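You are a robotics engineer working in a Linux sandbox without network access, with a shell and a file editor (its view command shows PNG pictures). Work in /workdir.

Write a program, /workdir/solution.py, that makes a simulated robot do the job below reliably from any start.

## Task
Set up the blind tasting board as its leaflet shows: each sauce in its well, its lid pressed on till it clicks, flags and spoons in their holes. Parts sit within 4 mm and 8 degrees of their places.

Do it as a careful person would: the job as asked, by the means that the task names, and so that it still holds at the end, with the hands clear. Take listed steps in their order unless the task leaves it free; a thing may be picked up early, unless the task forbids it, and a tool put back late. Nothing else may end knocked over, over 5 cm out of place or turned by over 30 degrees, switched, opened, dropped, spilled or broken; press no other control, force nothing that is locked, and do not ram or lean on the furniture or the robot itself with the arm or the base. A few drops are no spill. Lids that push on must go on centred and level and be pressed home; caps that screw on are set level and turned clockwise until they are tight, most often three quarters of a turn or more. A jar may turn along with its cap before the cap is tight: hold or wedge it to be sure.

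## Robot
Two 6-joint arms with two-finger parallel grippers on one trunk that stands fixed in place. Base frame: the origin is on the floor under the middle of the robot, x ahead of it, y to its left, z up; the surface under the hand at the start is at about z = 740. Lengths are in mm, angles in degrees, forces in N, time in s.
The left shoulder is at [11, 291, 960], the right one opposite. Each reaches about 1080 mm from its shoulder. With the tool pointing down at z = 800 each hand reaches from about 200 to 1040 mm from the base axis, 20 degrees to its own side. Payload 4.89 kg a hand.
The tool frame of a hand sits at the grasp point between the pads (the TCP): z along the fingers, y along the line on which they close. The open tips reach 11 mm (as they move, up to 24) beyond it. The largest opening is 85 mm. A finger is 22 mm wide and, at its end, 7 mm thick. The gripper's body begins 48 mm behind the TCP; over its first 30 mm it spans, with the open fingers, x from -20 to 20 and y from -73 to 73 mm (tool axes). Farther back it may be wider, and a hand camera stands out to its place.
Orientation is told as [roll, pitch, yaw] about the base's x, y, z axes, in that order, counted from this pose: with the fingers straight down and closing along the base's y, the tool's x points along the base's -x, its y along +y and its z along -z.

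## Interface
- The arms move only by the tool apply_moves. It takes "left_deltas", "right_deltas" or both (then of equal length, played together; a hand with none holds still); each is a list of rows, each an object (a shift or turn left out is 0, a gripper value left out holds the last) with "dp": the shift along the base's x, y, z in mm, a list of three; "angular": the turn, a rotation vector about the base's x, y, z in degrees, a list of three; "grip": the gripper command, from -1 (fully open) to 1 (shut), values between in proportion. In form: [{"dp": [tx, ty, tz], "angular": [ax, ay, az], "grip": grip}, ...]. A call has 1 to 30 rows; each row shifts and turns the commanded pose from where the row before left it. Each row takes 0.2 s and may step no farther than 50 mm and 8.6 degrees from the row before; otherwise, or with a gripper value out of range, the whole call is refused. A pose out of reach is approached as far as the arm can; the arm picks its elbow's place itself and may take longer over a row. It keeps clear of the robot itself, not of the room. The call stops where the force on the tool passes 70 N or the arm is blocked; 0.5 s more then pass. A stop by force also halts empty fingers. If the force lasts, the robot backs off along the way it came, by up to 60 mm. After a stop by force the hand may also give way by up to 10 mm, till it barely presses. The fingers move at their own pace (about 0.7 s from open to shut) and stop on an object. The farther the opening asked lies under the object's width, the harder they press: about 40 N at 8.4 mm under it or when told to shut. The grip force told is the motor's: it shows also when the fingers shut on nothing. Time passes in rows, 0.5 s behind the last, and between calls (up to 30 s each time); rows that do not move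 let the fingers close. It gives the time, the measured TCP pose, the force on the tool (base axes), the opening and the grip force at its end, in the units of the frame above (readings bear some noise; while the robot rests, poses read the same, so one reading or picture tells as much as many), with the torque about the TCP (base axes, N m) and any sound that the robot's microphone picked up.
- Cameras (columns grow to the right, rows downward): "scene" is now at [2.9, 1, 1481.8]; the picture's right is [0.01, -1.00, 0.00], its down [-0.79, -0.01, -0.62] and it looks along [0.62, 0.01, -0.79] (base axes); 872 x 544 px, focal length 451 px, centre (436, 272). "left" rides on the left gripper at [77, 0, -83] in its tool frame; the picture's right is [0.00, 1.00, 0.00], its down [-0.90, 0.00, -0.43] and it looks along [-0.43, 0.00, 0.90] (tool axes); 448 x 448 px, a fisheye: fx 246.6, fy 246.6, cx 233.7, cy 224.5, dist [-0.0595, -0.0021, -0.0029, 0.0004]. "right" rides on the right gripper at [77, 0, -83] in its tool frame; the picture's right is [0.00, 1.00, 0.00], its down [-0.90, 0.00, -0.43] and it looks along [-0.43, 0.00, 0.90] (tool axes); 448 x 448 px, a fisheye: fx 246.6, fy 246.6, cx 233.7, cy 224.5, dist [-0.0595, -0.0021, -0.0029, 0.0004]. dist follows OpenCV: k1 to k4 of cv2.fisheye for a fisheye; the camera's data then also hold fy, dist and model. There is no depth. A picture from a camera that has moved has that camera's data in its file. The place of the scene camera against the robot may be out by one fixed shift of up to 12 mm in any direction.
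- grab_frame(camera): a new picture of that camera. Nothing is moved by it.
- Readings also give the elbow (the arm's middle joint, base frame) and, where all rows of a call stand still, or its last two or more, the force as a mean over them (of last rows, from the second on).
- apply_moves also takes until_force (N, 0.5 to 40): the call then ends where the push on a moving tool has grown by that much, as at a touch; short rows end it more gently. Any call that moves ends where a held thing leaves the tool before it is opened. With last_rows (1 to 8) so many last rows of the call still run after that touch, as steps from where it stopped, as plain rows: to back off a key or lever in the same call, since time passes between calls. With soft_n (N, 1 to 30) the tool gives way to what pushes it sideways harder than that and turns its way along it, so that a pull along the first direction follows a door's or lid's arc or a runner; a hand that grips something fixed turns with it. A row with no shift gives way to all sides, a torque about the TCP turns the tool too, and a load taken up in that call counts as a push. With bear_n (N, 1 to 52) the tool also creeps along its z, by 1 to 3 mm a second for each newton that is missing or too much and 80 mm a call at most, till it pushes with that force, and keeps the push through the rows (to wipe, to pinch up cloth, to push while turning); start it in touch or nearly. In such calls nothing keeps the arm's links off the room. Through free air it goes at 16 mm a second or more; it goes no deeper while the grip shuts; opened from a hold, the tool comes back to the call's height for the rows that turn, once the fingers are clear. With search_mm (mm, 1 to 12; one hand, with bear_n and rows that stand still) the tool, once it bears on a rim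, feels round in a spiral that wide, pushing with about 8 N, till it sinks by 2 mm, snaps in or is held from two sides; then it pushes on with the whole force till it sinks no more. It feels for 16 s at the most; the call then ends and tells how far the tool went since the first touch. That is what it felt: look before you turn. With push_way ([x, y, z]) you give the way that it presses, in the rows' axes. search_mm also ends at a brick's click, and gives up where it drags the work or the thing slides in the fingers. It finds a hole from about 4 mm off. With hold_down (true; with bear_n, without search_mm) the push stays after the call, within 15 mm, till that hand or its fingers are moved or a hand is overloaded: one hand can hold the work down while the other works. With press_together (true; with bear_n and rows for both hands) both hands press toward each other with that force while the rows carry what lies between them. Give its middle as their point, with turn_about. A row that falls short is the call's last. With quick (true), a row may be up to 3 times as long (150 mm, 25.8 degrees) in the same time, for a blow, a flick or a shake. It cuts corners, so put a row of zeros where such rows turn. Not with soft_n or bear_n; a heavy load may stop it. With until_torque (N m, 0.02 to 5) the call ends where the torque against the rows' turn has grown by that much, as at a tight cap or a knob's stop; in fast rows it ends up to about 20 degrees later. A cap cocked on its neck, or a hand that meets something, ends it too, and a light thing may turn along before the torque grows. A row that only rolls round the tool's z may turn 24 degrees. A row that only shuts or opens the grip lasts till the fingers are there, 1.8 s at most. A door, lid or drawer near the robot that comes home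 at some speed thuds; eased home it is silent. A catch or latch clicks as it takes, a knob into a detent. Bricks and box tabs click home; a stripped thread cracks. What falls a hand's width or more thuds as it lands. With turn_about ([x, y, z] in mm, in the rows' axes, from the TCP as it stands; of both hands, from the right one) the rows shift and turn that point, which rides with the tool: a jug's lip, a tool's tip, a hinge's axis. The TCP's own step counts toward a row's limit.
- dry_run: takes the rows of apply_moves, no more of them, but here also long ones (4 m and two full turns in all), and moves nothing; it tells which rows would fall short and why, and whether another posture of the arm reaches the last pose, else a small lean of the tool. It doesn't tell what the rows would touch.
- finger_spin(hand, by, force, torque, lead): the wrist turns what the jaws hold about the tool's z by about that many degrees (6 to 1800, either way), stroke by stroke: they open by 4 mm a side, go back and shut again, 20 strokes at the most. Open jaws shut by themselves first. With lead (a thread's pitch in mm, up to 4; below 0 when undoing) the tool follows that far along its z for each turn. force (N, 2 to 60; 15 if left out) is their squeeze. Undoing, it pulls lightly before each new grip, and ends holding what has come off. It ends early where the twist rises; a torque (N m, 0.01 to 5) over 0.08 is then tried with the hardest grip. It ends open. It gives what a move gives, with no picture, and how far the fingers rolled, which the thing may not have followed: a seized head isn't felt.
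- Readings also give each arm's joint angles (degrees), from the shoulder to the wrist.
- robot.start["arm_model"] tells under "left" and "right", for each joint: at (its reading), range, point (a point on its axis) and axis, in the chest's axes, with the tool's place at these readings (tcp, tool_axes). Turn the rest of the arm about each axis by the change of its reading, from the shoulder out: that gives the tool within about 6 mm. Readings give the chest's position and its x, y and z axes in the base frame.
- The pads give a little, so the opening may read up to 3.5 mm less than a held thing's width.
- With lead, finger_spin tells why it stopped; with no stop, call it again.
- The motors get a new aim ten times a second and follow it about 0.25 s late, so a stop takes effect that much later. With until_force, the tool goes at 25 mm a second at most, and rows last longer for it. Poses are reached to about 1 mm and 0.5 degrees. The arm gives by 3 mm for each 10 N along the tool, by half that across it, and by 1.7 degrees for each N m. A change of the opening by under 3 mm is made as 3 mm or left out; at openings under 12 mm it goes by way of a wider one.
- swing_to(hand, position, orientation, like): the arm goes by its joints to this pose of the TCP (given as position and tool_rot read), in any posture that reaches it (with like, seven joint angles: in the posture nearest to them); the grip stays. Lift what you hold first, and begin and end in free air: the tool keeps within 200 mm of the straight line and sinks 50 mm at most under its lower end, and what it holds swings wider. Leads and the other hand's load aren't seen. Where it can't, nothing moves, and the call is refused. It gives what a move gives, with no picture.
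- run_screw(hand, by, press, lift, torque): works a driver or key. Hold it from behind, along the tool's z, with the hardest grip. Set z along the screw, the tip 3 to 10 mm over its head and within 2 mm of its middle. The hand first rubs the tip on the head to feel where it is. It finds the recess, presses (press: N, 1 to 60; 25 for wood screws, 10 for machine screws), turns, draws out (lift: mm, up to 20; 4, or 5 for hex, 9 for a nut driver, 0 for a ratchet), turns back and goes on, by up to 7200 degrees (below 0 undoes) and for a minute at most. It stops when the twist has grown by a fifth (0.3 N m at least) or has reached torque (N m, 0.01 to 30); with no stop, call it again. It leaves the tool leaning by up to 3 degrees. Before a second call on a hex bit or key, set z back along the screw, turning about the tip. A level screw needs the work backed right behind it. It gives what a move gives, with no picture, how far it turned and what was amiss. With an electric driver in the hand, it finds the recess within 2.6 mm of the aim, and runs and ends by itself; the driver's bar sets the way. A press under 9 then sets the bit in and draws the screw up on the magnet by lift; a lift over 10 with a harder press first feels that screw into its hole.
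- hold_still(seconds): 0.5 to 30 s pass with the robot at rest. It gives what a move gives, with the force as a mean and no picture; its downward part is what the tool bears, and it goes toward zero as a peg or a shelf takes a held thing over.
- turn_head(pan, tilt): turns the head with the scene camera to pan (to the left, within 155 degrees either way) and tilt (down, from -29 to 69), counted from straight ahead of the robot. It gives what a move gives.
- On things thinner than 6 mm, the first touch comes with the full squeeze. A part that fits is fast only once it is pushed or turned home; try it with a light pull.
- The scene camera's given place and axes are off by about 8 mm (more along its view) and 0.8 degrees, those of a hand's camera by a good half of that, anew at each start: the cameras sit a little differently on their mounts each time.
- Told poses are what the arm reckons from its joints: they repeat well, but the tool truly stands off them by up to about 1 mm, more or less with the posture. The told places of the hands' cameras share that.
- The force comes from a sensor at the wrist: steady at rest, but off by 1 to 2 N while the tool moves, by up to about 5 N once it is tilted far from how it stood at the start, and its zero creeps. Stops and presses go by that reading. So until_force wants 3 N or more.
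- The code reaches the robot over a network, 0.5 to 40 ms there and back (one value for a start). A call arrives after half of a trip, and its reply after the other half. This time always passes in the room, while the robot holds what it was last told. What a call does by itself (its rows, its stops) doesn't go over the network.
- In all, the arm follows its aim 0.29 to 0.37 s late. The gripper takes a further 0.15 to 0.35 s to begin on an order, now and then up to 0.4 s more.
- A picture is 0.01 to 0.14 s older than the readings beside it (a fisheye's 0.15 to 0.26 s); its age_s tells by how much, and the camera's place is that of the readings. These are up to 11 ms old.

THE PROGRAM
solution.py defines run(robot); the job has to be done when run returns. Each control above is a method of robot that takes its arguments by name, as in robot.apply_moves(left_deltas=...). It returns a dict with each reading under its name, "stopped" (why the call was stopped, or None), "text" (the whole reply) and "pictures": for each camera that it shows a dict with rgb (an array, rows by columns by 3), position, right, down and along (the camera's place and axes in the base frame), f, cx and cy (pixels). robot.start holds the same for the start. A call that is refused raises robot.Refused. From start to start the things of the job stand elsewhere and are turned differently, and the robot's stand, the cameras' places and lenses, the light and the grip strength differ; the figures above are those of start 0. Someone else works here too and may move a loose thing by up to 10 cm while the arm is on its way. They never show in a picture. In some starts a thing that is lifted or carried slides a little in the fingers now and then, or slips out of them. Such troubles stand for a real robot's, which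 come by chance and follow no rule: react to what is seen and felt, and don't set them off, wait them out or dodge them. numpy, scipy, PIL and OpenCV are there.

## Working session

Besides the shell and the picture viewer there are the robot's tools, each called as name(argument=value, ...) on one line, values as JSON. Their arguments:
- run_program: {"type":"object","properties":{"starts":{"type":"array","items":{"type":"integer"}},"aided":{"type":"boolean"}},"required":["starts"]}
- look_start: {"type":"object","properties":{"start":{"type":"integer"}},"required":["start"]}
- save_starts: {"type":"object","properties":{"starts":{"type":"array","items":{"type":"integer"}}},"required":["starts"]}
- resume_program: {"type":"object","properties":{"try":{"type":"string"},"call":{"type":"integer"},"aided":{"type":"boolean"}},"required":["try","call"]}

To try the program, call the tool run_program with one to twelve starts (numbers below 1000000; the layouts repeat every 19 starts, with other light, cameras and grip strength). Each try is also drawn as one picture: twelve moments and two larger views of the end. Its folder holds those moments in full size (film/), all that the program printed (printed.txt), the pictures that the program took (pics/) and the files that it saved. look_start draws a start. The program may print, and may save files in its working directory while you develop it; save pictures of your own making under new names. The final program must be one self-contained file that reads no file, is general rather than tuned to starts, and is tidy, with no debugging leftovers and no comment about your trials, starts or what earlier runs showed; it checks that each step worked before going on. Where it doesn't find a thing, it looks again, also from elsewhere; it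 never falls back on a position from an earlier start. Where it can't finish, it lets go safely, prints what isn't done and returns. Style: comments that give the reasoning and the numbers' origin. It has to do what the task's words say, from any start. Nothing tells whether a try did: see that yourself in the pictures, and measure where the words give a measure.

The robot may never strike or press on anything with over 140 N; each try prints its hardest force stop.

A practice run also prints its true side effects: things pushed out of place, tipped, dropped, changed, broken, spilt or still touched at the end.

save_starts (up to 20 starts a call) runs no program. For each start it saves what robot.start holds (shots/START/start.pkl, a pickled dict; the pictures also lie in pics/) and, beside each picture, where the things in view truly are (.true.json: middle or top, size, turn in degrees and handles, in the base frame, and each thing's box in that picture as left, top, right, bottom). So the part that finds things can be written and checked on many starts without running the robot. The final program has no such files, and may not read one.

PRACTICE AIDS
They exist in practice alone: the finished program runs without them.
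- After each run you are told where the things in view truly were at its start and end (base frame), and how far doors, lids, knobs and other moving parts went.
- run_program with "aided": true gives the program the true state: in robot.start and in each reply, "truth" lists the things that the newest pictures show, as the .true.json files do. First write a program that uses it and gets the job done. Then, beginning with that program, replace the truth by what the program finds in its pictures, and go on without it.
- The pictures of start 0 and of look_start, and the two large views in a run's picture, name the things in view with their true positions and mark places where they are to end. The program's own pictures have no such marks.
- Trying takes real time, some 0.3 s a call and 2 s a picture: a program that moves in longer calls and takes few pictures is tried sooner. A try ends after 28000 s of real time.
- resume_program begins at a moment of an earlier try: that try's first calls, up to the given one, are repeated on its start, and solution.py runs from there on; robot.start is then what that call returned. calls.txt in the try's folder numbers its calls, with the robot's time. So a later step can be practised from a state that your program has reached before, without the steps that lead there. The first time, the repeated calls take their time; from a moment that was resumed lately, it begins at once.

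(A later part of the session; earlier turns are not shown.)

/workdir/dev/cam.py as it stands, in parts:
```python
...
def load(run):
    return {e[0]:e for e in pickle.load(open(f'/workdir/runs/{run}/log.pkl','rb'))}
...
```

View /workdir/dev/m1.png

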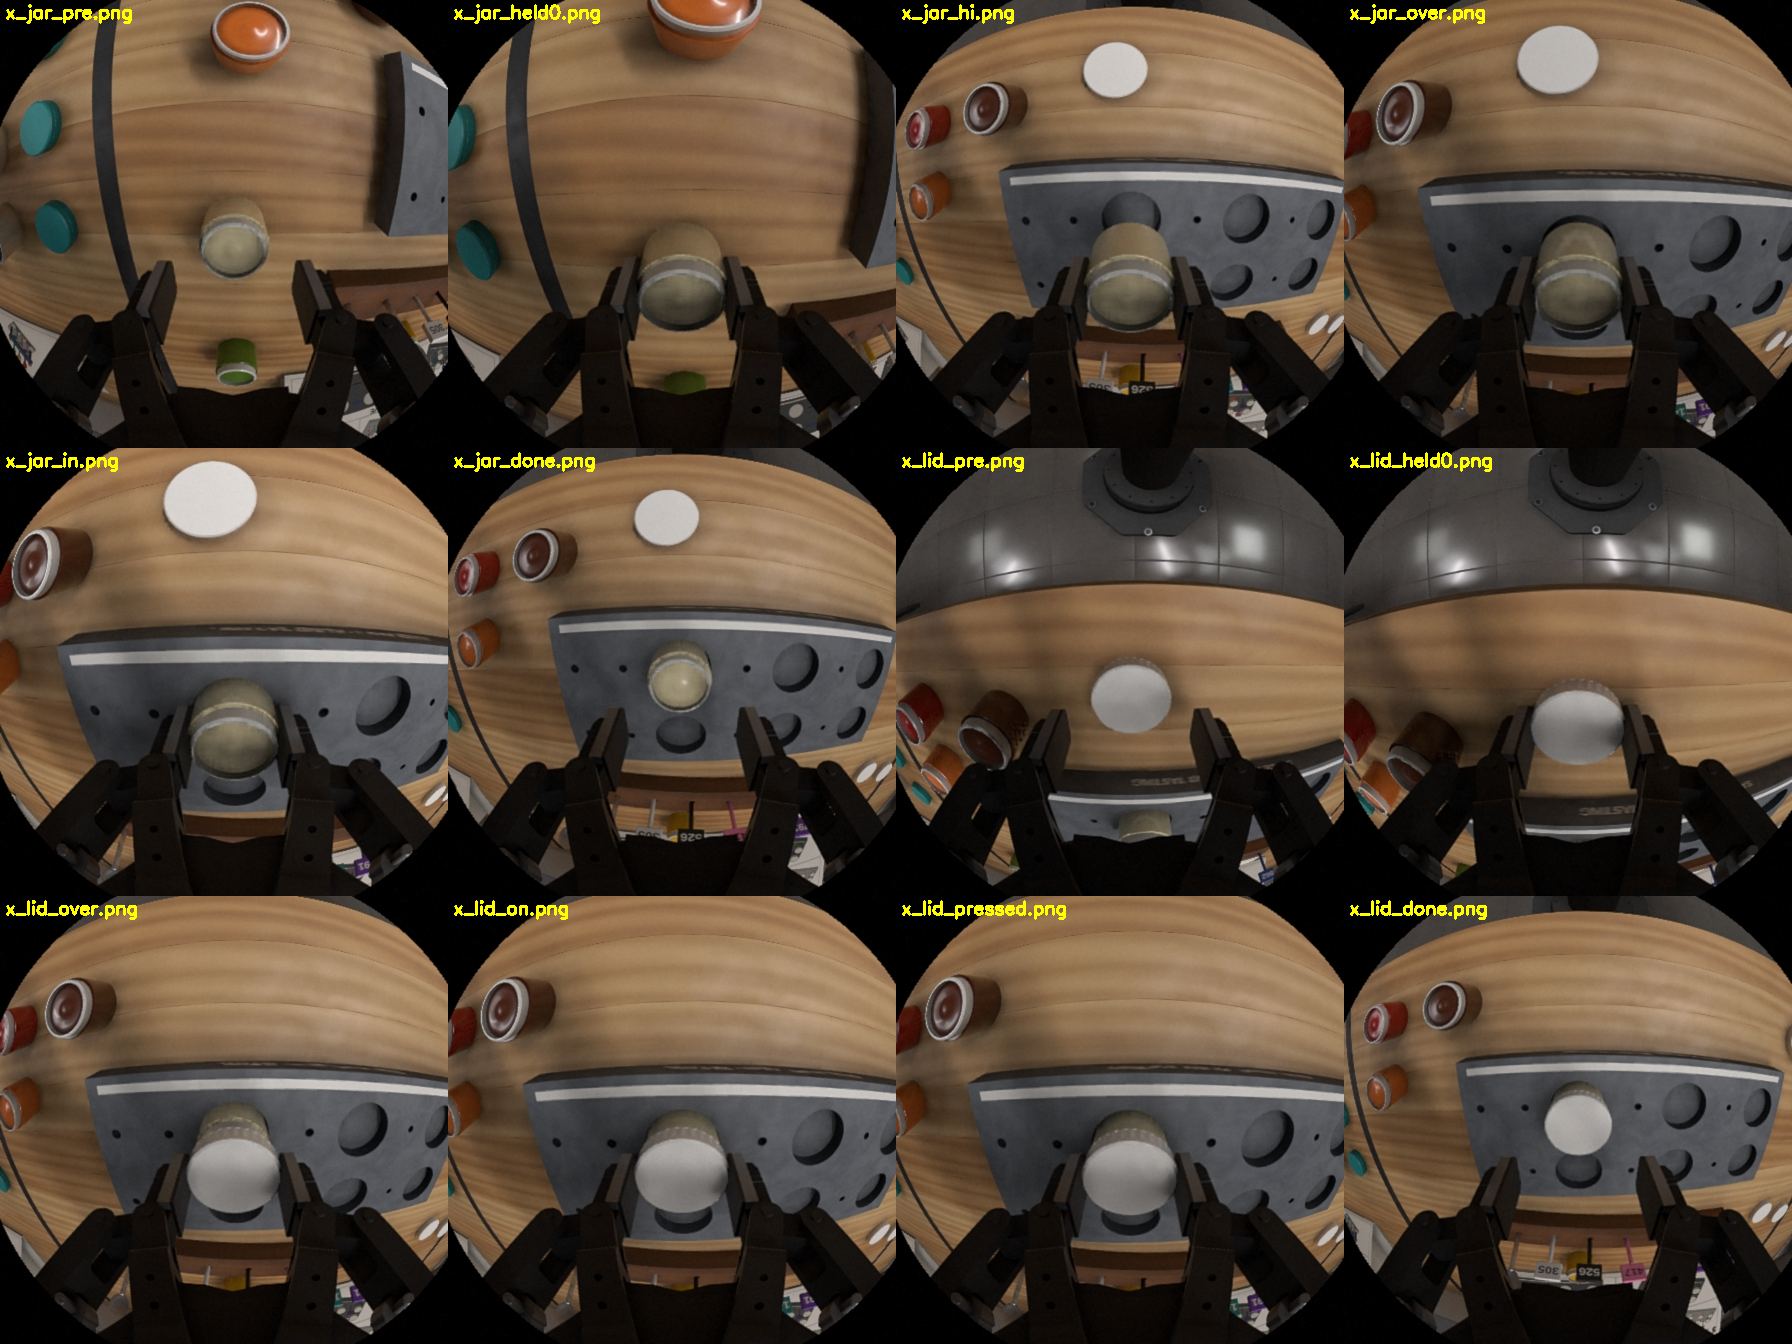

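View /workdir/dev/scenes0.png

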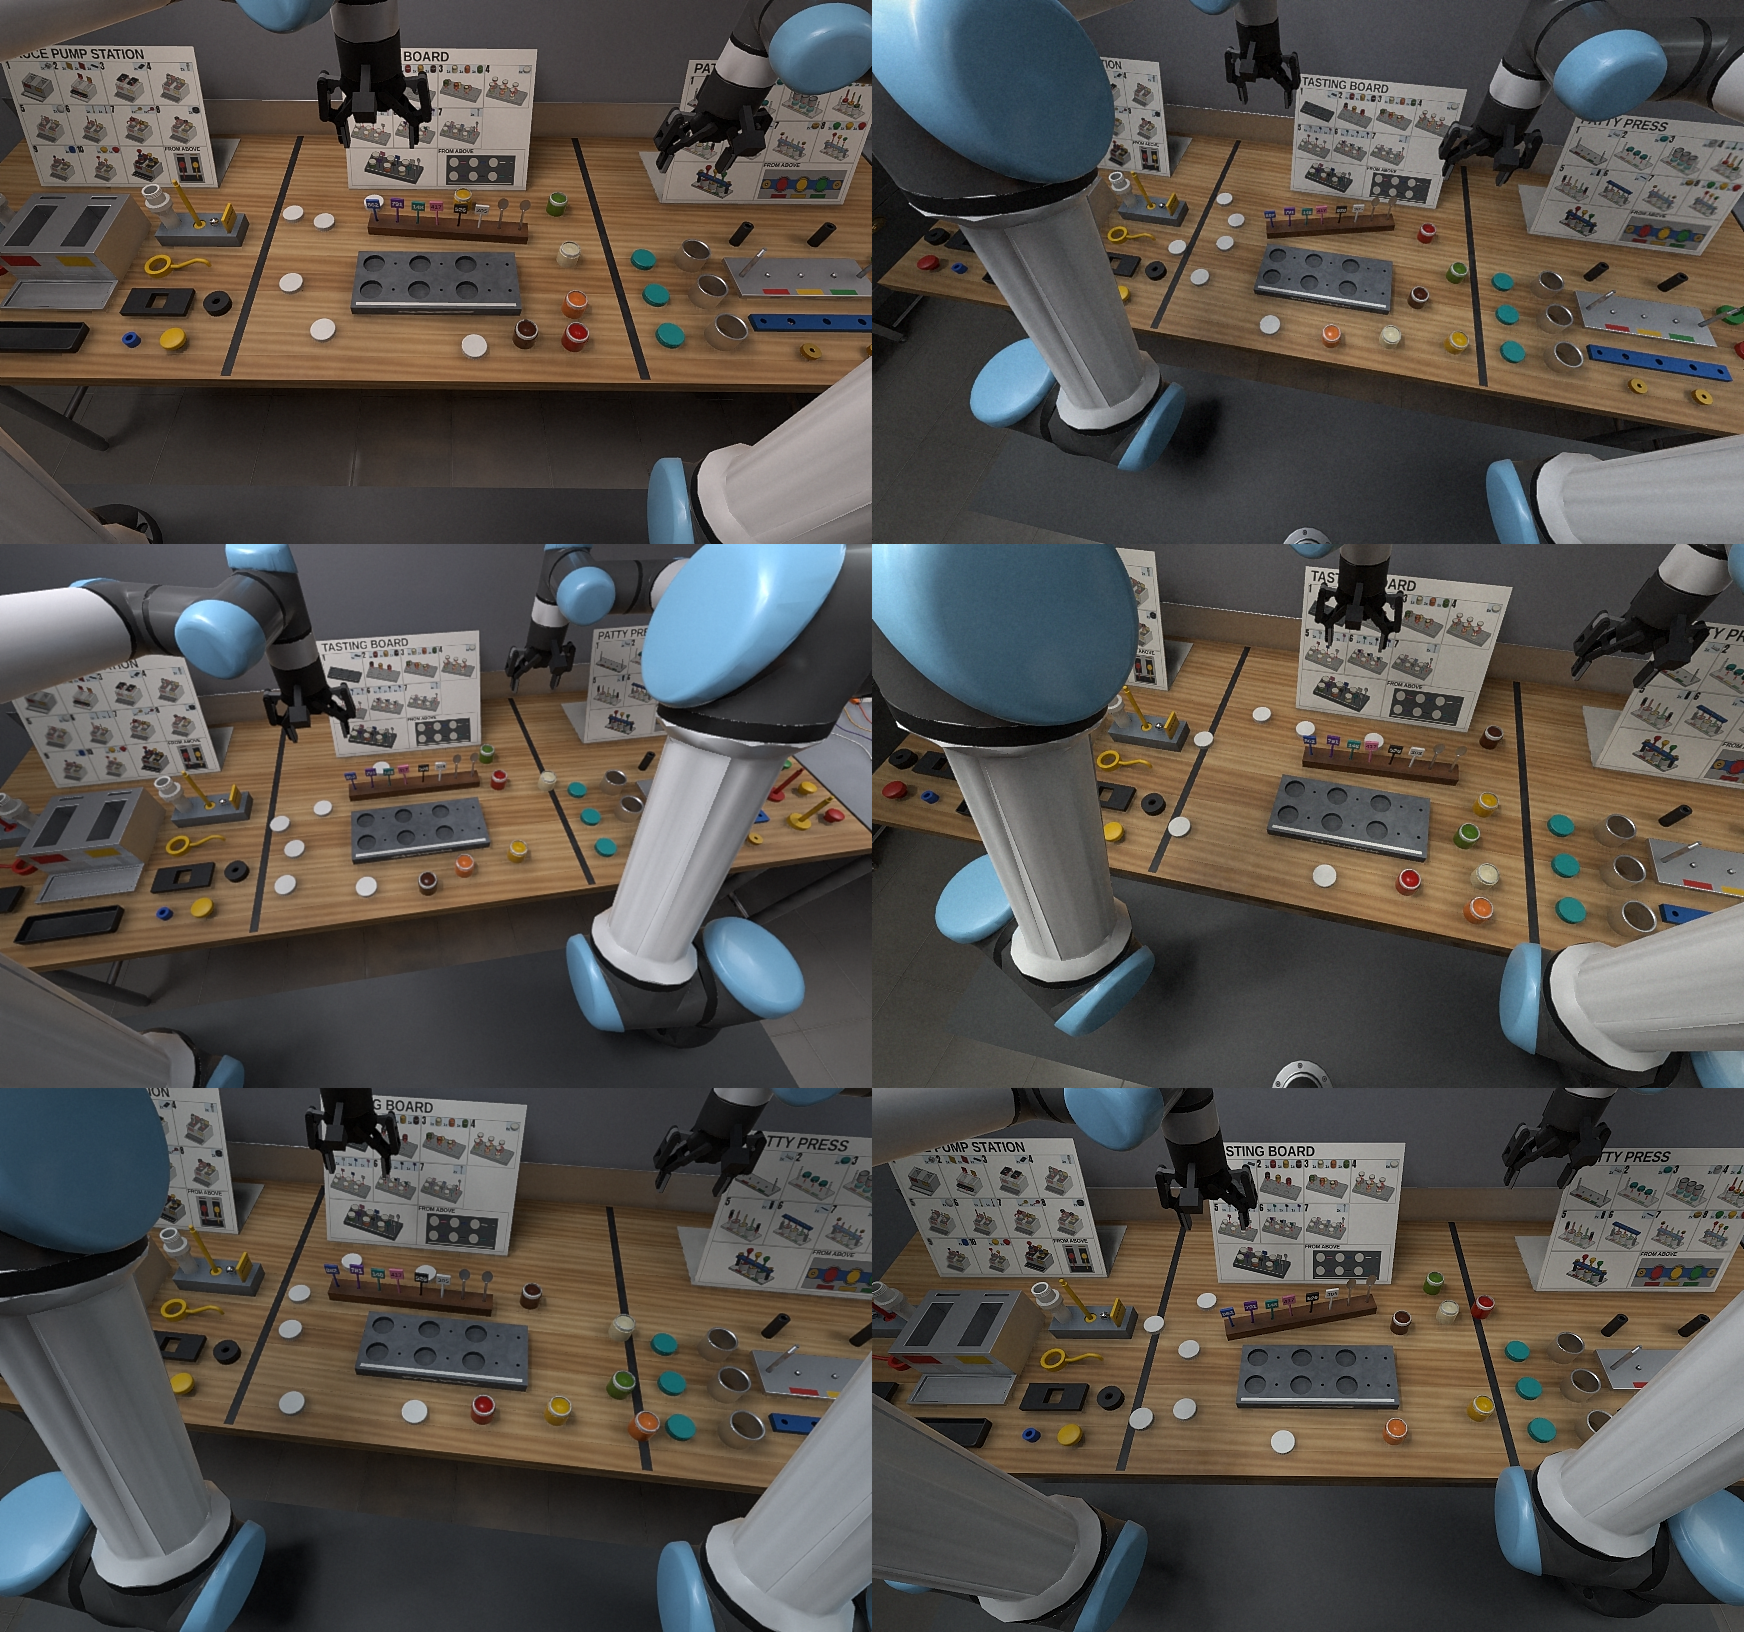

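```bash
mkdir -p /workdir/dev/src; cd /workdir/dev; ls ../runs/006_start0/pics | head -5; cat ../runs/006_start0/pics/001_right.json; cat > src/a_head.py <<'E'
"""Sets up the blind tasting board."""
import cv2
import numpy as np
from scipy.optimize import least_squares
from scipy.spatial.transform import Rotation

TABLE = 740.0
BOARD_TOP = TABLE + 26
BOARD_FRONT, BOARD_BACK, BOARD_RIGHT, BOARD_LEFT = -74.2, 64.0, -193.0, 127.5
STRIPE_FRONT, STRIPE_BACK, STRIPE_RIGHT, STRIPE_LEFT = -69.3, -62.0, -183.3, 118.0
WELLS = {"ketchup": (32, -92), "mustard": (32, 0), "barbecue": (32, 92),
         "mayonnaise": (-32, -92), "burger sauce": (-32, 0), "relish": (-32, 92)}
FLAG_HOLES = {"white": (32, -135), "blue": (32, -43), "pink": (32, 49),
              "teal": (-32, -135), "black": (-32, -43), "purple": (-32, 49)}
SPOON_HOLES = [(32, -175), (-32, -175)]
SMALL_HOLES = np.array(list(FLAG_HOLES.values()) + SPOON_HOLES, float)


def unit(yaw):
    return np.array([np.cos(np.radians(yaw)), np.sin(np.radians(yaw))])


def at_height(xy, z):
    xy = np.asarray(xy, float)
    return np.concatenate([xy[..., :2], np.broadcast_to(z, xy.shape[:-1])[..., None]], -1)


class Frame:
    """A place and a turn on the table: the first axis points away from the robot, the second to its left."""

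    def __init__(self, x, y, yaw):
        self.xy, self.yaw = np.array([x, y], float), float(yaw)
        self.axes = np.array([unit(yaw), unit(yaw + 90)])

    def world(self, ab):
        return self.xy + np.asarray(ab, float) @ self.axes

    def local(self, xy):
        return (np.asarray(xy, float)[..., :2] - self.xy) @ self.axes.T


class View:
    """One picture with its camera."""

    def __init__(self, picture, mount=np.zeros(6)):
        self.picture = picture
        self.rgb = picture["rgb"].astype(np.float32)
        axes = np.stack([picture["right"], picture["down"], picture["along"]], 1)
        self.position = picture["position"] + axes @ mount[:3]
        self.axes = axes @ Rotation.from_rotvec(mount[3:], degrees=True).as_matrix()
        self.focal = np.array([picture["f"], picture.get("fy", picture["f"])])
        self.centre = np.array([picture["cx"], picture["cy"]])
        self.dist = picture["dist"] if picture.get("model") == "fisheye" else None

    def _bend(self, angle):
        return np.polyval([*self.dist[::-1], 1.0], angle * angle)

    def project(self, points):
        p = (np.asarray(points, float) - self.position) @ self.axes
        if self.dist is None:
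            return self.centre + self.focal * p[..., :2] / np.maximum(p[..., 2:], 1e-6)
        r = np.maximum(np.hypot(p[..., 0], p[..., 1]), 1e-9)
        angle = np.minimum(np.arctan2(r, p[..., 2]), 1.5)
        return self.centre + self.focal * p[..., :2] * (angle * self._bend(angle) / r)[..., None]

    def sample(self, points):
        uv = self.project(points).astype(np.float32)
        return cv2.remap(self.rgb, uv[..., 0], uv[..., 1], cv2.INTER_CUBIC).clip(0, None)


class Plan:
    """A picture redrawn as seen from straight above, true to scale for things at the height z."""

    def __init__(self, view, frame, half, z, step):
        self.frame, self.step = frame, step
        self.a, self.b = (step * np.arange(-int(h / step), int(h / step) + 1) for h in half)
        self.xy = frame.world(np.stack(np.meshgrid(self.a, self.b, indexing="ij"), -1))
        self.rgb = view.sample(at_height(self.xy, z))


def lightness(rgb):
    return np.log(rgb.mean(-1) + 4)


def greyness(rgb):
    return np.log((rgb[..., 2] + 4) / (rgb[..., 0] + 4))


def mean_under(image, mask):
    return cv2.filter2D(image, -1, mask.astype(np.float32) / mask.sum(), borderType=cv2.BORDER_REPLICATE)


def box(ab, a0, a1, b0, b1, grow=0):
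    return (ab[..., 0] > a0 - grow) & (ab[..., 0] < a1 + grow) & (ab[..., 1] > b0 - grow) & (ab[..., 1] < b1 + grow)


def find_board(view, around, half, yaws):
    plan = Plan(view, Frame(*around, 0), np.add(half, 220), BOARD_TOP, 2.5)
    grey, light = greyness(plan.rgb).clip(-0.9, 0.2), lightness(plan.rgb)
    r = np.arange(-88, 89) * plan.step
    offsets = np.stack(np.meshgrid(r, r, indexing="ij"), -1)
    best = (-9, None)
    for yaw in yaws:
        ab = Frame(0, 0, yaw).local(offsets)
        outline = BOARD_FRONT, BOARD_BACK, BOARD_RIGHT, BOARD_LEFT
        stripe = STRIPE_FRONT, STRIPE_BACK, STRIPE_RIGHT, STRIPE_LEFT
        slab = mean_under(grey, box(ab, *outline)) - mean_under(grey, box(ab, *outline, 20) & ~box(ab, *outline))
        line = mean_under(light, box(ab, *stripe)) - mean_under(light, box(ab, *stripe, 7) & ~box(ab, *stripe))
        score = (slab.clip(0) * line.clip(0))[88:-88, 88:-88]
        i, j = np.unravel_index(score.argmax(), score.shape)
        if score[i, j] > best[0]:
            best = score[i, j], Frame(*plan.xy[i + 88, j + 88], yaw), slab[i+88,j+88], line[i+88,j+88]
    return best
E
cat > t_board.py <<'E'
import sys,pickle,time; sys.path.insert(0,'src')
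from a_head import *
for k in range(19):
    s=pickle.load(open(f'../shots/{k}/start.pkl','rb'))
    t=time.time(); b=find_board(View(s['pictures']['scene']),(550,0),(350,450),np.arange(-30,31,2))
    p=b[1]; L=np.array([60,420]);Rr=np.array([60,-420])
    W=p.world(list(WELLS.values())); H=p.world(SMALL_HOLES)
    print(k,np.round([b[0],b[2],b[3]],2),p.xy,p.yaw,round(time.time()-t,1),'reachL',np.linalg.norm(W-L,axis=1).max().round(),np.linalg.norm(H-L,axis=1).max().round(),'R',np.linalg.norm(W-Rr,axis=1).max().round())
E
python t_board.py
```

```text
000_left.json
000_left.png
000_right.json
000_right.png
000_scene.json
0 [0.44 0.5  0.88] [550.  40.] 0.0 0.8 reachL 704.0 762.0 R 760.0
1 [0.41 0.55 0.74] [432.5  92.5] 0.0 0.8 reachL 583.0 645.0 R 727.0
2 [0.39 0.54 0.73] [490.  -5.] 0.0 0.8 reachL 693.0 757.0 R 686.0
3 [0.4  0.53 0.74] [397.5  37.5] 0.0 0.8 reachL 601.0 669.0 R 662.0
4 [0.37 0.48 0.78] [522.5  90. ] 0.0 0.8 reachL 650.0 707.0 R 779.0
5 [0.53 0.57 0.93] [390.  20.] 0.0 0.8 reachL 611.0 679.0 R 643.0
6 [0.43 0.51 0.84] [462.5 185. ] 0.0 0.8 reachL 544.0 597.0 R 821.0
7 [0.44 0.52 0.84] [445.  127.5] 0.0 0.8 reachL 567.0 626.0 R 763.0
8 [0.35 0.52 0.67] [452.5  70. ] 0.0 0.8 reachL 613.0 675.0 R 720.0
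9 [0.43 0.52 0.84] [457.5 200. ] 0.0 0.8 reachL 531.0 584.0 R 832.0
10 [0.39 0.48 0.82] [657.5  22.5] 0.0 0.8 reachL 797.0 851.0 R 826.0
11 [0.43 0.57 0.76] [410.  85.] 0.0 0.8 reachL 573.0 637.0 R 709.0
12 [0.5  0.54 0.92] [452.5 167.5] 0.0 0.7 reachL 547.0 602.0 R 801.0
13 [0.35 0.53 0.67] [420.  157.5] 0.0 0.7 reachL 529.0 587.0 R 776.0
14 [0.46 0.56 0.82] [442.5  45. ] 0.0 0.8 reachL 624.0 689.0 R 694.0
15 [0.42 0.53 0.8 ] [445. 130.] 0.0 0.8 reachL 566.0 625.0 R 766.0
16 [0.45 0.57 0.78] [455.  132.5] 0.0 0.8 reachL 571.0 629.0 R 773.0
17 [0.43 0.62 0.7 ] [400.   92.5] 0.0 0.8 reachL 561.0 625.0 R 710.0
18 [0.37 0.52 0.71] [460.  30.] 0.0 0.8 reachL 647.0 711.0 R 693.0cat: ../runs/006_start0/pics/001_right.json: No such file or directory
```

```bash
cd /workdir/dev; ls ../runs/006_start0/pics | tail -3; cat ../runs/006_start0/pics/$(ls ../runs/006_start0/pics | grep json | tail -1); echo; cat > t_dist.py <<'E'
import sys,pickle,json,glob; sys.path.insert(0,'src')
from a_head import *
import matplotlib
E
python -c "import matplotlib" ; cat > t_dist.py <<'E'
import sys,pickle,json,glob; sys.path.insert(0,'src')
from a_head import *
im=np.full((700,1000,3),255,np.uint8)
def P(ab): return (int(480-ab[1]),int(430-ab[0]))
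cv2.rectangle(im,P((BOARD_FRONT,BOARD_RIGHT)),P((BOARD_BACK,BOARD_LEFT)),(0,0,0))
near=[]
for k in range(19):
    s=pickle.load(open(f'../shots/{k}/start.pkl','rb'))
    b=find_board(View(s['pictures']['scene']),(550,0),(350,450),[0])[1]
    T={}
    for f in glob.glob(f'../shots/{k}/pics/*.true.json'):
        for t in json.load(open(f))['things']: T[(t['name'],tuple(t['centre']))]=t
    for (n,c),t in T.items():
        col=(0,0,255) if 'lid' not in n and 'sample' in n else (255,0,0) if 'lid' in n else (0,150,0) if 'flag' in n else (0,0,0)
        cv2.circle(im,P(b.local(c)),4,col,-1)
        d=[np.hypot(c[0]-60,c[1]-y) for y in (420,-420)]
        if min(d)<300 or min(d)>780: near.append((k,n,c,np.round(d)))
for n in near: print(n)
for a in range(-200,400,100): cv2.putText(im,str(a),P((a,470)),0,0.4,(0,0,0))
for a in range(-500,500,100): cv2.putText(im,str(a),P((-250,a)),0,0.4,(0,0,0))
cv2.imwrite('m1.png',im)
E
python t_dist.py
```

```text
096_right.png
097_right.json
097_right.png
{"position": [442.6, -52.2, 953.1], "right": [0.0025, 1.0, -0.0023], "down": [0.9023, -0.0013, 0.4311], "along": [0.4311, -0.0031, -0.9023], "f": 246.6, "cx": 233.7, "cy": 224.5, "fy": 246.6, "dist": [-0.0595, -0.0021, -0.0029, 0.0004], "model": "fisheye", "age_s": 0.209}
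(0, 'mustard sample', (775.0, -54.0, 760.0), array([858., 803.]))
(3, 'burger sauce sample', (246.0, -254.0, 760.0), array([699., 249.]))
(3, 'mayonnaise sample', (315.0, -267.0, 760.0), array([733., 297.]))
(3, 'sample lid', (305.0, 348.0, 746.0), array([255., 806.]))
(5, 'mustard sample', (324.0, -312.0, 760.0), array([778., 285.]))
(7, 'barbecue sauce sample', (308.0, -263.0, 760.0), array([727., 294.]))
(9, 'sample lid', (352.0, 379.0, 746.0), array([295., 851.]))
(10, 'pink flag', (783.0, -17.0, 786.0), array([845., 828.]))
(10, 'blue flag', (789.0, 115.0, 786.0), array([790., 904.]))
(10, 'white flag', (776.0, -108.0, 786.0), array([890., 781.]))
(10, 'purple flag', (790.0, 67.0, 786.0), array([811., 878.]))
(10, 'black flag', (778.0, -65.0, 786.0), array([866., 801.]))
(10, 'teal flag', (784.0, 23.0, 786.0), array([826., 849.]))
(11, 'burger sauce sample', (246.0, -216.0, 760.0), array([663., 276.]))
(11, 'sample lid', (273.0, 301.0, 746.0), array([244., 752.]))
(13, 'burger sauce sample', (279.0, -216.0, 760.0), array([673., 299.]))
(13, 'sample lid', (338.0, 358.0, 746.0), array([285., 826.]))
(14, 'mustard sample', (334.0, -351.0, 760.0), array([818., 283.]))
(15, 'sample lid', (340.0, 385.0, 746.0), array([282., 852.]))
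(16, 'sample lid', (302.0, 339.0, 746.0), array([255., 797.]))
(17, 'sample lid', (268.0, 216.0, 746.0), array([291., 669.]))
(17, 'sample lid', (331.0, 329.0, 746.0), array([286., 797.]))
(18, 'burger sauce sample', (318.0, -311.0, 760.0), array([775., 280.]))Traceback (most recent call last):
  File "<string>", line 1, in <module>
    import matplotlib
ModuleNotFoundError: No module named 'matplotlib'
```

View /workdir/dev/m1.png

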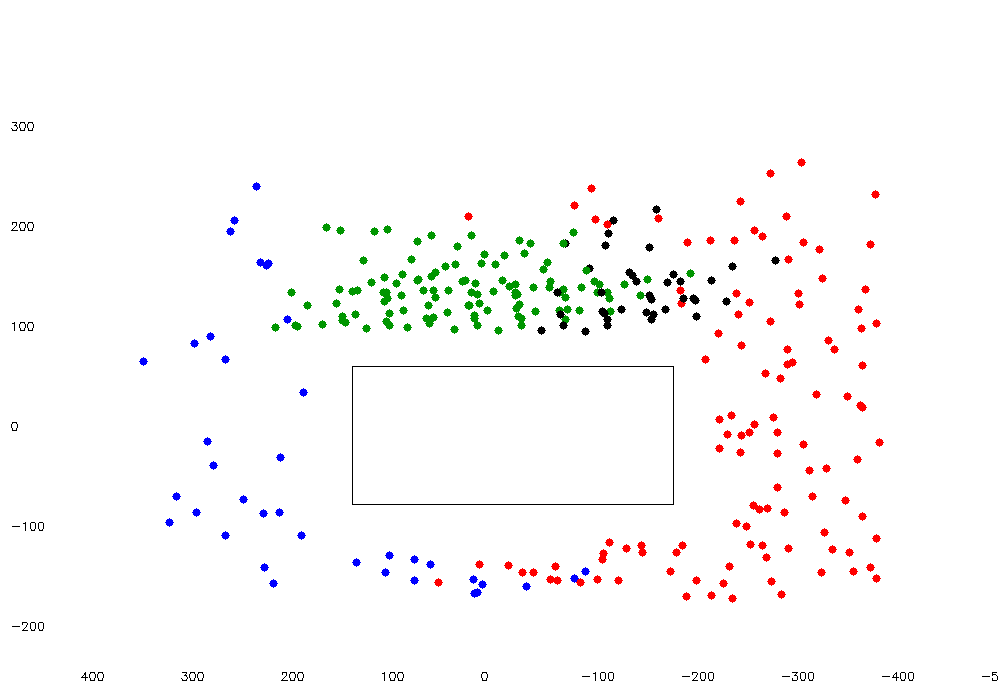

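```bash
cd /workdir/dev; python - <<'E'
s=open('src/a_head.py').read()
s=s.replace('''    def sample(self, points):''','''    def on_level(self, uv, z):
        """The points at the height z that these pixels look at."""
        m = (np.asarray(uv, float) - self.centre) / self.focal
        if self.dist is None:
            ray = at_height(m, 1.0)
        else:
            bent = np.maximum(np.hypot(m[..., 0], m[..., 1]), 1e-9)
            angle = bent
            for _ in range(8):
                angle = bent / self._bend(angle)
            ray = at_height(m * (np.sin(angle) / bent)[..., None], np.cos(angle))
        ray = ray @ self.axes.T
        return self.position + ray * ((z - self.position[2]) / ray[..., 2])[..., None]

    def sample(self, points):''')
s=s.replace('''            best = score[i, j], Frame(*plan.xy[i + 88, j + 88], yaw), slab[i+88,j+88], line[i+88,j+88]
    return best
''','''            best = score[i, j], Frame(*plan.xy[i + 88, j + 88], yaw)
    return best[1] if best[0] > 0.15 else None


def board_marks(view, board):
    """Finds the small holes and points of the stripe within 3 mm of where this board pose has them.

    Each row gives the mark's place on the board, the direction in which it is sharp, and its pixel."""
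    step, marks = 0.4, []

    def add(ab, shift, way):
        marks.append([*ab, *way, *view.project(at_height(board.world(np.add(ab, shift)), BOARD_TOP))])

    def patch(ab, half):
        plan = Plan(view, Frame(*board.world(ab), board.yaw), half, BOARD_TOP, step)
        return plan.rgb.mean(-1), plan.a, plan.b

    for hole in SMALL_HOLES:
        light, a, b = patch(hole, (11, 11))
        shift = np.zeros(2)
        for _ in range(4):
            r = np.hypot(a[:, None] - shift[0], b - shift[1])
            around = light[(r > 5.5) & (r < 7.5)]
            weight = (0.8 * np.median(around) - light).clip(0) * (r < 5.5) + 1e-6
            shift = np.array([weight.sum(1) @ a, weight.sum(0) @ b]) / weight.sum()
        level = np.median(around)
        if np.hypot(*shift) < 3.5 and light[r < 2].mean() < 0.55 * level and around.std() < 0.15 * level:
            add(hole, shift, (1, 0))
            add(hole, shift, (0, 1))

    def crossing(profile, along, rising):
        """Where the profile steps between grey and white, if that step is clean."""
        slope = np.gradient(cv2.GaussianBlur(profile[None], (0, 0), 1.5)[0]) * (1 if rising else -1)
        k = slope[5:-5].argmax() + 5
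        if slope[k] < 0.04 * profile.max() or not 5 < k < len(slope) - 6:
            return None
        weight = slope[k - 4:k + 5].clip(0) ** 2
        return weight @ along[k - 4:k + 5] / weight.sum()

    middle, width = (STRIPE_FRONT + STRIPE_BACK) / 2, STRIPE_BACK - STRIPE_FRONT
    for b in np.linspace(STRIPE_RIGHT + 10, STRIPE_LEFT - 10, 12):
        light, a, _ = patch((middle, b), (9, 5))
        edges = [crossing(light.mean(1), a, rising) for rising in (True, False)]
        if None not in edges and abs(edges[1] - edges[0] - width) < 1.2:
            add((middle, b), (np.mean(edges), 0), (1, 0))
    for end, rising in ((STRIPE_RIGHT, True), (STRIPE_LEFT, False)):
        light, _, b = patch((middle, end), (1.5, 6))
        edge = crossing(light.mean(0), b, rising)
        if edge is not None:
            add((middle, end), (0, edge), (0, 1))
    return np.array(marks).reshape(-1, 6)


def mark_errors(view, board, marks):
    seen = board.local(view.on_level(marks[:, 4:], BOARD_TOP))
    return ((seen - marks[:, :2]) * marks[:, 2:4]).sum(1)


def align_board(view, board, reach):
    """Shifts a board pose by up to reach, to where its stripe and holes best match the picture."""
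    plan = Plan(view, board, (80 + reach, 200 + reach), BOARD_TOP, 1.0)
    ab = np.stack(np.meshgrid(np.arange(-80, 81), np.arange(-200, 201), indexing="ij"), -1)
    r = np.linalg.norm(ab[:, :, None] - SMALL_HOLES, axis=-1).min(-1)
    stripe = STRIPE_FRONT, STRIPE_BACK, STRIPE_RIGHT, STRIPE_LEFT
    light = lightness(plan.rgb)
    score = (mean_under(light, box(ab, *stripe)) - mean_under(light, box(ab, *stripe, 4) & ~box(ab, *stripe))
             + mean_under(light, (r > 4) & (r < 7)) - mean_under(light, r < 3))[80:-80, 200:-200]
    i, j = np.unravel_index(score.argmax(), score.shape)
    return Frame(*plan.xy[i + 80, j + 200], board.yaw)


def fit_board(view, board):
    """The board's pose as this picture shows it, or None."""
    for _ in range(2):
        marks = board_marks(view, board)
        if min(marks[:, 2].sum() / 5, marks[:, 3].sum() / 2) < 1:
            return None
        fit = least_squares(lambda p: mark_errors(view, Frame(*p), marks), [*board.xy, board.yaw],
                            loss="cauchy", f_scale=0.3)
        board = Frame(*fit.x)
    return board if np.median(abs(fit.fun)) < 0.5 else None


def fit_mount(pictures, board, mount):
    """How a hand camera truly sits: the correction under which all its pictures show the same board."""
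    for _ in range(3):
        views = [View(p, mount) for p in pictures]
        marks = [board_marks(v, align_board(v, board, 25)) for v in views]

        def errors(p):
            found = [mark_errors(View(q, p[3:]), Frame(*p[:3]), m) for q, m in zip(pictures, marks)]
            return np.concatenate(found + [p[3:] / [50, 50, 50, 5, 5, 5]])

        fit = least_squares(errors, [*board.xy, board.yaw, *mount], loss="soft_l1", f_scale=0.4)
        board, mount = Frame(*fit.x[:3]), fit.x[3:]
    return mount, board, np.median(abs(fit.fun)), [len(m) for m in marks]
''')
s=s.replace('''        self.rgb = picture["rgb"].astype(np.float32)
''','')
s=s.replace('''cv2.remap(self.rgb, uv[..., 0], uv[..., 1], cv2.INTER_CUBIC).clip(0, None)''','''cv2.remap(self.picture["rgb"].astype(np.float32), uv[..., 0], uv[..., 1], cv2.INTER_CUBIC).clip(0)''')
open('src/a_head.py','w').write(s)
E
cat > t_cal.py <<'E'
import sys,time; sys.path.insert(0,'src')
from a_head import *
from cam import load
L=load('004_start0')
for side in ('right','left'):
    names=[n for n in L if n.startswith(side)]
    for n in names:
        r=L[n][3]; print(n,r[side+'_position'],r[side+'_tool_rot'])
    pics=[L[n][2] for n in names]
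    t=time.time(); m,b,e,n=fit_mount(pics,Frame(545,45,1),np.zeros(6)); print(side,m,b.xy,b.yaw,e,n,time.time()-t)
    for p in pics:
        f=fit_board(View(p,m),b); print('  ',None if f is None else (f.xy,round(f.yaw,2)))
E
python t_cal.py
```

```text
right0 [566.4, -20.6, 852.2] [0.0, 0.0, 0.0]
right1 [567.7, 49.8, 811.8] [0.0, 0.0, 0.0]
right2 [567.2, -89.9, 812.4] [0.0, 0.0, 0.0]
right3 [553.8, -5.2, 851.7] [-0.1, -0.2, 45.2]
right4 [540.4, -12.5, 851.7] [0.1, 0.2, 89.9]
right5 [539.8, 56.8, 822.1] [0.1, 0.2, 89.9]
right6 [555.1, -35.0, 852.6] [-0.4, -0.3, -44.9]
right7 [540.6, -27.3, 852.2] [0.2, -0.1, -90.1]
right8 [539.3, -97.4, 821.9] [0.1, 0.0, -90.1]
right9 [575.2, -18.9, 856.7] [0.2, 25.3, 0.0]
right10 [531.0, -20.2, 863.6] [-0.1, -19.9, -0.1]
right11 [567.0, -45.2, 858.9] [24.8, -0.3, 0.1]
right12 [567.3, 5.2, 860.5] [-24.6, -0.2, -0.1]
right13 [536.6, -20.3, 981.4] [-0.3, 0.2, 0.0]
right [ 0.26  0.69  4.65  0.18 -0.47  0.48] [552.24  38.14] -0.018607472554002986 0.20838224333980548 [30, 28, 24, 28, 30, 21, 30, 30, 21, 27, 30, 29, 28, 28] 2.424966335296631
   (array([552.29,  38.12]), -0.01)
   (array([552.57,  38.12]), 0.01)
   (array([552.35,  38.33]), 0.01)
   (array([552.26,  37.92]), 0.0)
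   (array([552.38,  38.24]), -0.03)
   (array([552.16,  38.23]), -0.01)
   (array([552.45,  38.3 ]), -0.03)
   (array([552.23,  38.07]), -0.03)
   (array([552.36,  38.01]), -0.04)
   (array([552.08,  38.08]), -0.01)
   (array([552.36,  38.28]), 0.02)
   (array([552.26,  38.08]), -0.04)
   (array([552.08,  37.85]), -0.01)
   (array([552.32,  38.09]), -0.07)
left0 [566.3, -19.8, 852.1] [0.0, 0.0, 0.0]
left1 [567.0, 49.9, 811.4] [-0.2, 0.0, 0.0]
left2 [567.5, -89.8, 812.4] [-0.2, 0.0, 0.0]
left3 [554.7, -6.0, 851.9] [0.3, -0.1, 45.1]
left4 [539.5, -13.6, 852.1] [-0.1, 0.0, 89.9]
left5 [539.6, 57.2, 821.9] [-0.1, 0.0, 89.9]
left6 [554.7, -34.2, 852.2] [0.2, 0.1, -45.0]
left7 [539.8, -27.4, 852.4] [-0.3, 0.1, -89.9]
left8 [540.2, -96.8, 821.8] [0.2, 0.1, -89.9]
left9 [575.3, -20.1, 858.3] [-0.3, 24.8, -0.3]
left10 [530.5, -19.9, 863.0] [0.1, -20.0, 0.3]
left11 [566.7, -45.0, 859.5] [25.1, 0.0, 0.0]
left12 [567.1, 4.8, 859.3] [-25.2, -0.2, -0.2]
left13 [537.2, -19.9, 982.6] [0.0, 0.0, -0.1]
left [ 0.94 -2.21 -2.3  -0.04 -0.12 -0.13] [552.41  38.02] -0.05947346693039022 0.2077937161023229 [30, 28, 24, 30, 29, 24, 30, 30, 22, 28, 30, 29, 28, 30] 2.331912040710449
   (array([552.56,  38.05]), -0.06)
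   (array([552.55,  37.92]), -0.05)
   (array([552.42,  38.2 ]), -0.07)
   (array([552.46,  37.85]), -0.03)
   (array([552.45,  37.97]), -0.04)
   (array([552.4 ,  38.12]), -0.03)
   (array([552.56,  37.75]), -0.08)
   (array([552.56,  38.12]), -0.1)
   (array([552.49,  38.03]), -0.1)
   (array([552.7 ,  37.95]), 0.01)
   (array([552.47,  37.96]), -0.03)
   (array([552.25,  37.93]), -0.05)
   (array([552.44,  38.36]), -0.0)
   (array([552.42,  38.02]), -0.01)
```

```bash
cd /workdir/dev; cat > t_geo.py <<'E'
import sys,time; sys.path.insert(0,'src')
from a_head import *
from cam import load
np.set_printoptions(precision=2,suppress=True,linewidth=160)
L=load('004_start0')
P={s:[L[n][2] for n in L if n.startswith(s)] for s in ('right','left')}
M={s:fit_mount(P[s],Frame(552,38,0),np.zeros(6)) for s in P}
K={s:[board_marks(View(p,M[s][0]),M[s][1]) for p in P[s]] for s in P}
def err(x):
    out=[]
    for i,s in enumerate(P):
        for p,m in zip(P[s],K[s]):
            v=View(p,x[3+6*i:9+6*i]); st=abs(m[:,0]+65.65)<.1
            ab=m[:,:2].copy(); ab[st,0]+=x[15]; ab[st&(m[:,3]==1)&(m[:,1]>0),1]+=x[16]; ab[st&(m[:,3]==1)&(m[:,1]<0),1]+=x[17]
            ab[m[:,1]==-175,1]+=x[20]
            z=BOARD_TOP+x[19]+x[18]*st
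            seen=Frame(*x[:3]).local(v.on_level(m[:,4:],z))
            out.append(((seen-ab)*m[:,2:4]).sum(1))
    return np.concatenate(out)
f=least_squares(err,[552,38,0,*M['right'][0],*M['left'][0],0,0,0,0,0,0],loss='soft_l1',f_scale=.3)
print(f.x[:3],f.x[3:9],f.x[9:15],'stripe da, left end, right end, stripe dz, top dz, spoon db',f.x[15:],np.median(abs(f.fun)))
allm=np.concatenate([m for s in P for m in K[s]])
for key in sorted(set(map(tuple,allm[:,:4].round(1)))):
    sel=(allm[:,:4].round(1)==key).all(1); print(key,sel.sum(),f.fun[sel].mean().round(2),f.fun[sel].std().round(2))
E
python t_geo.py | sed 's/np.float64//g'
```

```text
[551.98  38.12  -0.01] [ 0.33  0.6   5.22  0.17 -0.51  0.5 ] [ 1.01 -2.35 -1.8  -0.05 -0.13 -0.15] stripe da, left end, right end, stripe dz, top dz, spoon db [ 0.68 -0.52  0.18  0.3  -0.2   0.07] 0.10786584052756609
((-65.6), (-183.3), (0.0), (1.0)) 26 0.04 0.44
((-65.6), (-173.3), (1.0), (0.0)) 26 0.02 0.14
((-65.6), (-147.7), (1.0), (0.0)) 27 0.0 0.13
((-65.6), (-122.2), (1.0), (0.0)) 27 0.0 0.15
((-65.6), (-96.6), (1.0), (0.0)) 28 -0.0 0.12
((-65.6), (-71.0), (1.0), (0.0)) 27 0.0 0.14
((-65.6), (-45.4), (1.0), (0.0)) 28 -0.0 0.14
((-65.6), (-19.9), (1.0), (0.0)) 28 0.02 0.13
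((-65.6), (5.7), (1.0), (0.0)) 28 -0.01 0.12
((-65.6), (31.3), (1.0), (0.0)) 25 -0.01 0.14
((-65.6), (56.9), (1.0), (0.0)) 24 -0.02 0.16
((-65.6), (82.4), (1.0), (0.0)) 24 -0.02 0.15
((-65.6), (108.0), (1.0), (0.0)) 22 -0.01 0.15
((-65.6), (118.0), (0.0), (1.0)) 20 0.0 0.88
((-32.0), (-175.0), (0.0), (1.0)) 26 0.02 0.2
((-32.0), (-175.0), (1.0), (0.0)) 26 -0.08 0.22
((-32.0), (-135.0), (0.0), (1.0)) 27 0.06 0.17
((-32.0), (-135.0), (1.0), (0.0)) 27 -0.06 0.15
((-32.0), (-43.0), (0.0), (1.0)) 28 -0.11 0.17
((-32.0), (-43.0), (1.0), (0.0)) 28 0.03 0.13
((-32.0), (49.0), (0.0), (1.0)) 23 -0.0 0.15
((-32.0), (49.0), (1.0), (0.0)) 23 -0.01 0.14
((32.0), (-175.0), (0.0), (1.0)) 26 -0.01 0.2
((32.0), (-175.0), (1.0), (0.0)) 26 0.04 0.14
((32.0), (-135.0), (0.0), (1.0)) 26 0.02 0.19
((32.0), (-135.0), (1.0), (0.0)) 26 -0.04 0.13
((32.0), (-43.0), (0.0), (1.0)) 26 -0.04 0.17
((32.0), (-43.0), (1.0), (0.0)) 26 0.02 0.14
((32.0), (49.0), (0.0), (1.0)) 26 0.08 0.22
((32.0), (49.0), (1.0), (0.0)) 26 0.05 0.15
```

```bash
cd /workdir/dev; sed -i 's/= -69.3, -62.0, -183.3, 118.0/= -68.6, -61.4, -183.1, 117.5/' src/a_head.py
cat > src/b_arm.py <<'E'


POINTING_DOWN = np.diag([-1.0, 1.0, -1.0])


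def turned(yaw):
    return Rotation.from_euler("z", yaw, degrees=True)


class Arm:
    def __init__(self, robot, side):
        self.robot, self.side, self.reading = robot, side, robot.start
        self.aim = self.position, self.turn
        self.mount = np.zeros(6)
        self.pivot = np.array(robot.start["arm_model"][side]["point"][0][:2]) + robot.start["chest position"][:2]

    position = property(lambda self: np.array(self.reading[self.side + "_position"], float))
    turn = property(lambda self: Rotation.from_euler("xyz", self.reading[self.side + "_tool_rot"], degrees=True))
    gap = property(lambda self: self.reading[self.side + "_finger_gap"])

    def look(self):
        return View(self.robot.grab_frame(camera=self.side)["pictures"][self.side], self.mount)

    def play(self, rows, **options):
        self.reading = self.robot.apply_moves(**{self.side + "_deltas": rows}, **options)
        if self.reading["stopped"]:
            self.aim = self.position, self.turn
        return not self.reading["stopped"]

    def rows_to(self, position, turn, step, arc):
        start, start_turn = self.aim
        spin = (turn * start_turn.inv()).as_rotvec(degrees=True)
        if arc:
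            spin[2] = turn.as_rotvec(degrees=True)[2] - start_turn.as_rotvec(degrees=True)[2]
        n = int(max(np.linalg.norm(position - start) / step, np.linalg.norm(spin) / 8)) + 1
        path = np.linspace(start, position, n + 1)
        if arc:
            out = path[:, :2] - self.pivot
            r = np.linalg.norm(out, axis=1)
            path[:, :2] = self.pivot + out * (np.maximum(r, min(r[0], r[-1], 330)) / r)[:, None]
        return [{"dp": d.tolist(), "angular": (spin / n).tolist()} for d in np.diff(path, axis=0)]

    def go(self, position, turn=None, step=35, gap=None, arc=False, **options):
        position, turn = np.array(position, float), self.aim[1] if turn is None else turn
        rows = self.rows_to(position, turn, step, arc)
        if gap is not None:
            rows[0]["grip"] = float(np.clip(1 - gap / 42.6, -1, 1))
        self.aim = position, turn
        return all(self.play(rows[k:k + 30], **options) for k in range(0, len(rows), 30))

    def park(self):
        self.go([*self.aim[0][:2], max(self.aim[0][2], 1030)])
        self.go([*self.pivot + [270, 200 * np.sign(self.pivot[1])], 1030], turned(0), arc=True, gap=85)
E
cat > src/x_collect.py <<'E'


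import pickle
def run(robot):
    log={}
    arms={s:Arm(robot,s) for s in ('right','left')}
    def pic(arm,name):
        r=robot.grab_frame(camera=arm.side); p=r['pictures'][arm.side]
        log[name]=dict(pic=p,side=arm.side,pos=arm.position,rot=arm.turn.as_rotvec(degrees=True),truth=r.get('truth'),gap=arm.gap)
        e=arm.position-arm.aim[0]
        if np.linalg.norm(e)>2 or arm.reading['stopped']: print('OFF',name,arm.aim[0],e,arm.reading['text'][:600])
        return p
    board=find_board(View(robot.start['pictures']['scene']),(550,0),(350,450),np.arange(-30,31,2))
    print('coarse',board.xy,board.yaw)
    def near(arm,xy,z):
        d=xy-arm.pivot; r=np.linalg.norm(d); return [*arm.pivot+d*np.clip(r,300,850)/r,z]
    arms['right'].park()
    for side in ('left','right'):
        arm=arms[side]; sg=1 if side=='left' else -1
        pics=[]
        for k,(a,b,z,yaw) in enumerate([(20,-30,1000,0),(0,-30,900,90*sg),(30,-30,900,0),(0,-30,900,-90*sg)]):
            arm.go(near(arm,board.world([a,b]),z),turned(board.yaw+yaw),arc=True); pics.append(pic(arm,f'{side}_cal{k}'))
        arm.mount,board,e,n=fit_mount(pics,board,arm.mount); print(side,arm.mount.round(2),board.xy.round(2),round(board.yaw,2),round(e,2),n)
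        log[side+'_mount']=arm.mount; log['board']=(*board.xy,board.yaw)
        for k,(a,b) in enumerate([(170,-30+60*sg),(170,-30+240*sg),(10,-30+240*sg)]):
            arm.go(near(arm,board.world([a,b]),1000),turned(board.yaw),arc=True); pic(arm,f'{side}_sur{k}')
        T={(t['name'],tuple(t['centre'])):t for v in log.values() if isinstance(v,dict) for t in v['truth']}
        want=[t for t in T.values() if 'sample' in t['name'] and (('lid' in t['name'])==(side=='left'))]
        if side=='left': want=want[:4]
        for k,t in enumerate(want):
            arm.go(near(arm,np.array(t['centre'][:2]),900),turned([0,40,-40][k%3]),arc=True,gap=60); pic(arm,f'{side}_hov{k}')
        F={t['name']:np.array(t['centre'][:2]) for t in T.values() if 'flag' in t['name']}
        d=F['blue flag']-F['white flag']; yaw=np.degrees(np.arctan2(d[1],d[0]))-90; rack=Frame(*(F['pink flag']+F['black flag'])/2,yaw)
        for k,(a,b,z,y) in enumerate([(0,60*sg,900,0),(-40,60*sg,900,0),(0,66*sg,900,-90*sg)]):
            arm.go(near(arm,rack.world([a,b]),z),turned(yaw+y),arc=True,gap=85 if k<2 else 24); pic(arm,f'{side}_rack{k}')
        if side=='right':
            for r in (320,290,260,230,200):
                here=arm.aim[0]; d=robot.dry_run(right_deltas=[{'dp':list(np.array([60+r*.7,-420+r*.7,900])-here),'angular':[0,0,-90-yaw]},{'dp':[0,0,-130]}])
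                print(r,{k:v for k,v in d.items() if k!='pictures'})
        arm.park(); print('parked',arm.position,arm.reading['clock'])
    r=robot.grab_frame(camera='scene'); log['scene']=dict(pic=r['pictures']['scene'],side='scene',truth=r['truth'])
    pickle.dump(log,open('log.pkl','wb'))
E
cat src/a_head.py src/b_arm.py src/x_collect.py > ../solution.py
```

```text
(no output)
```

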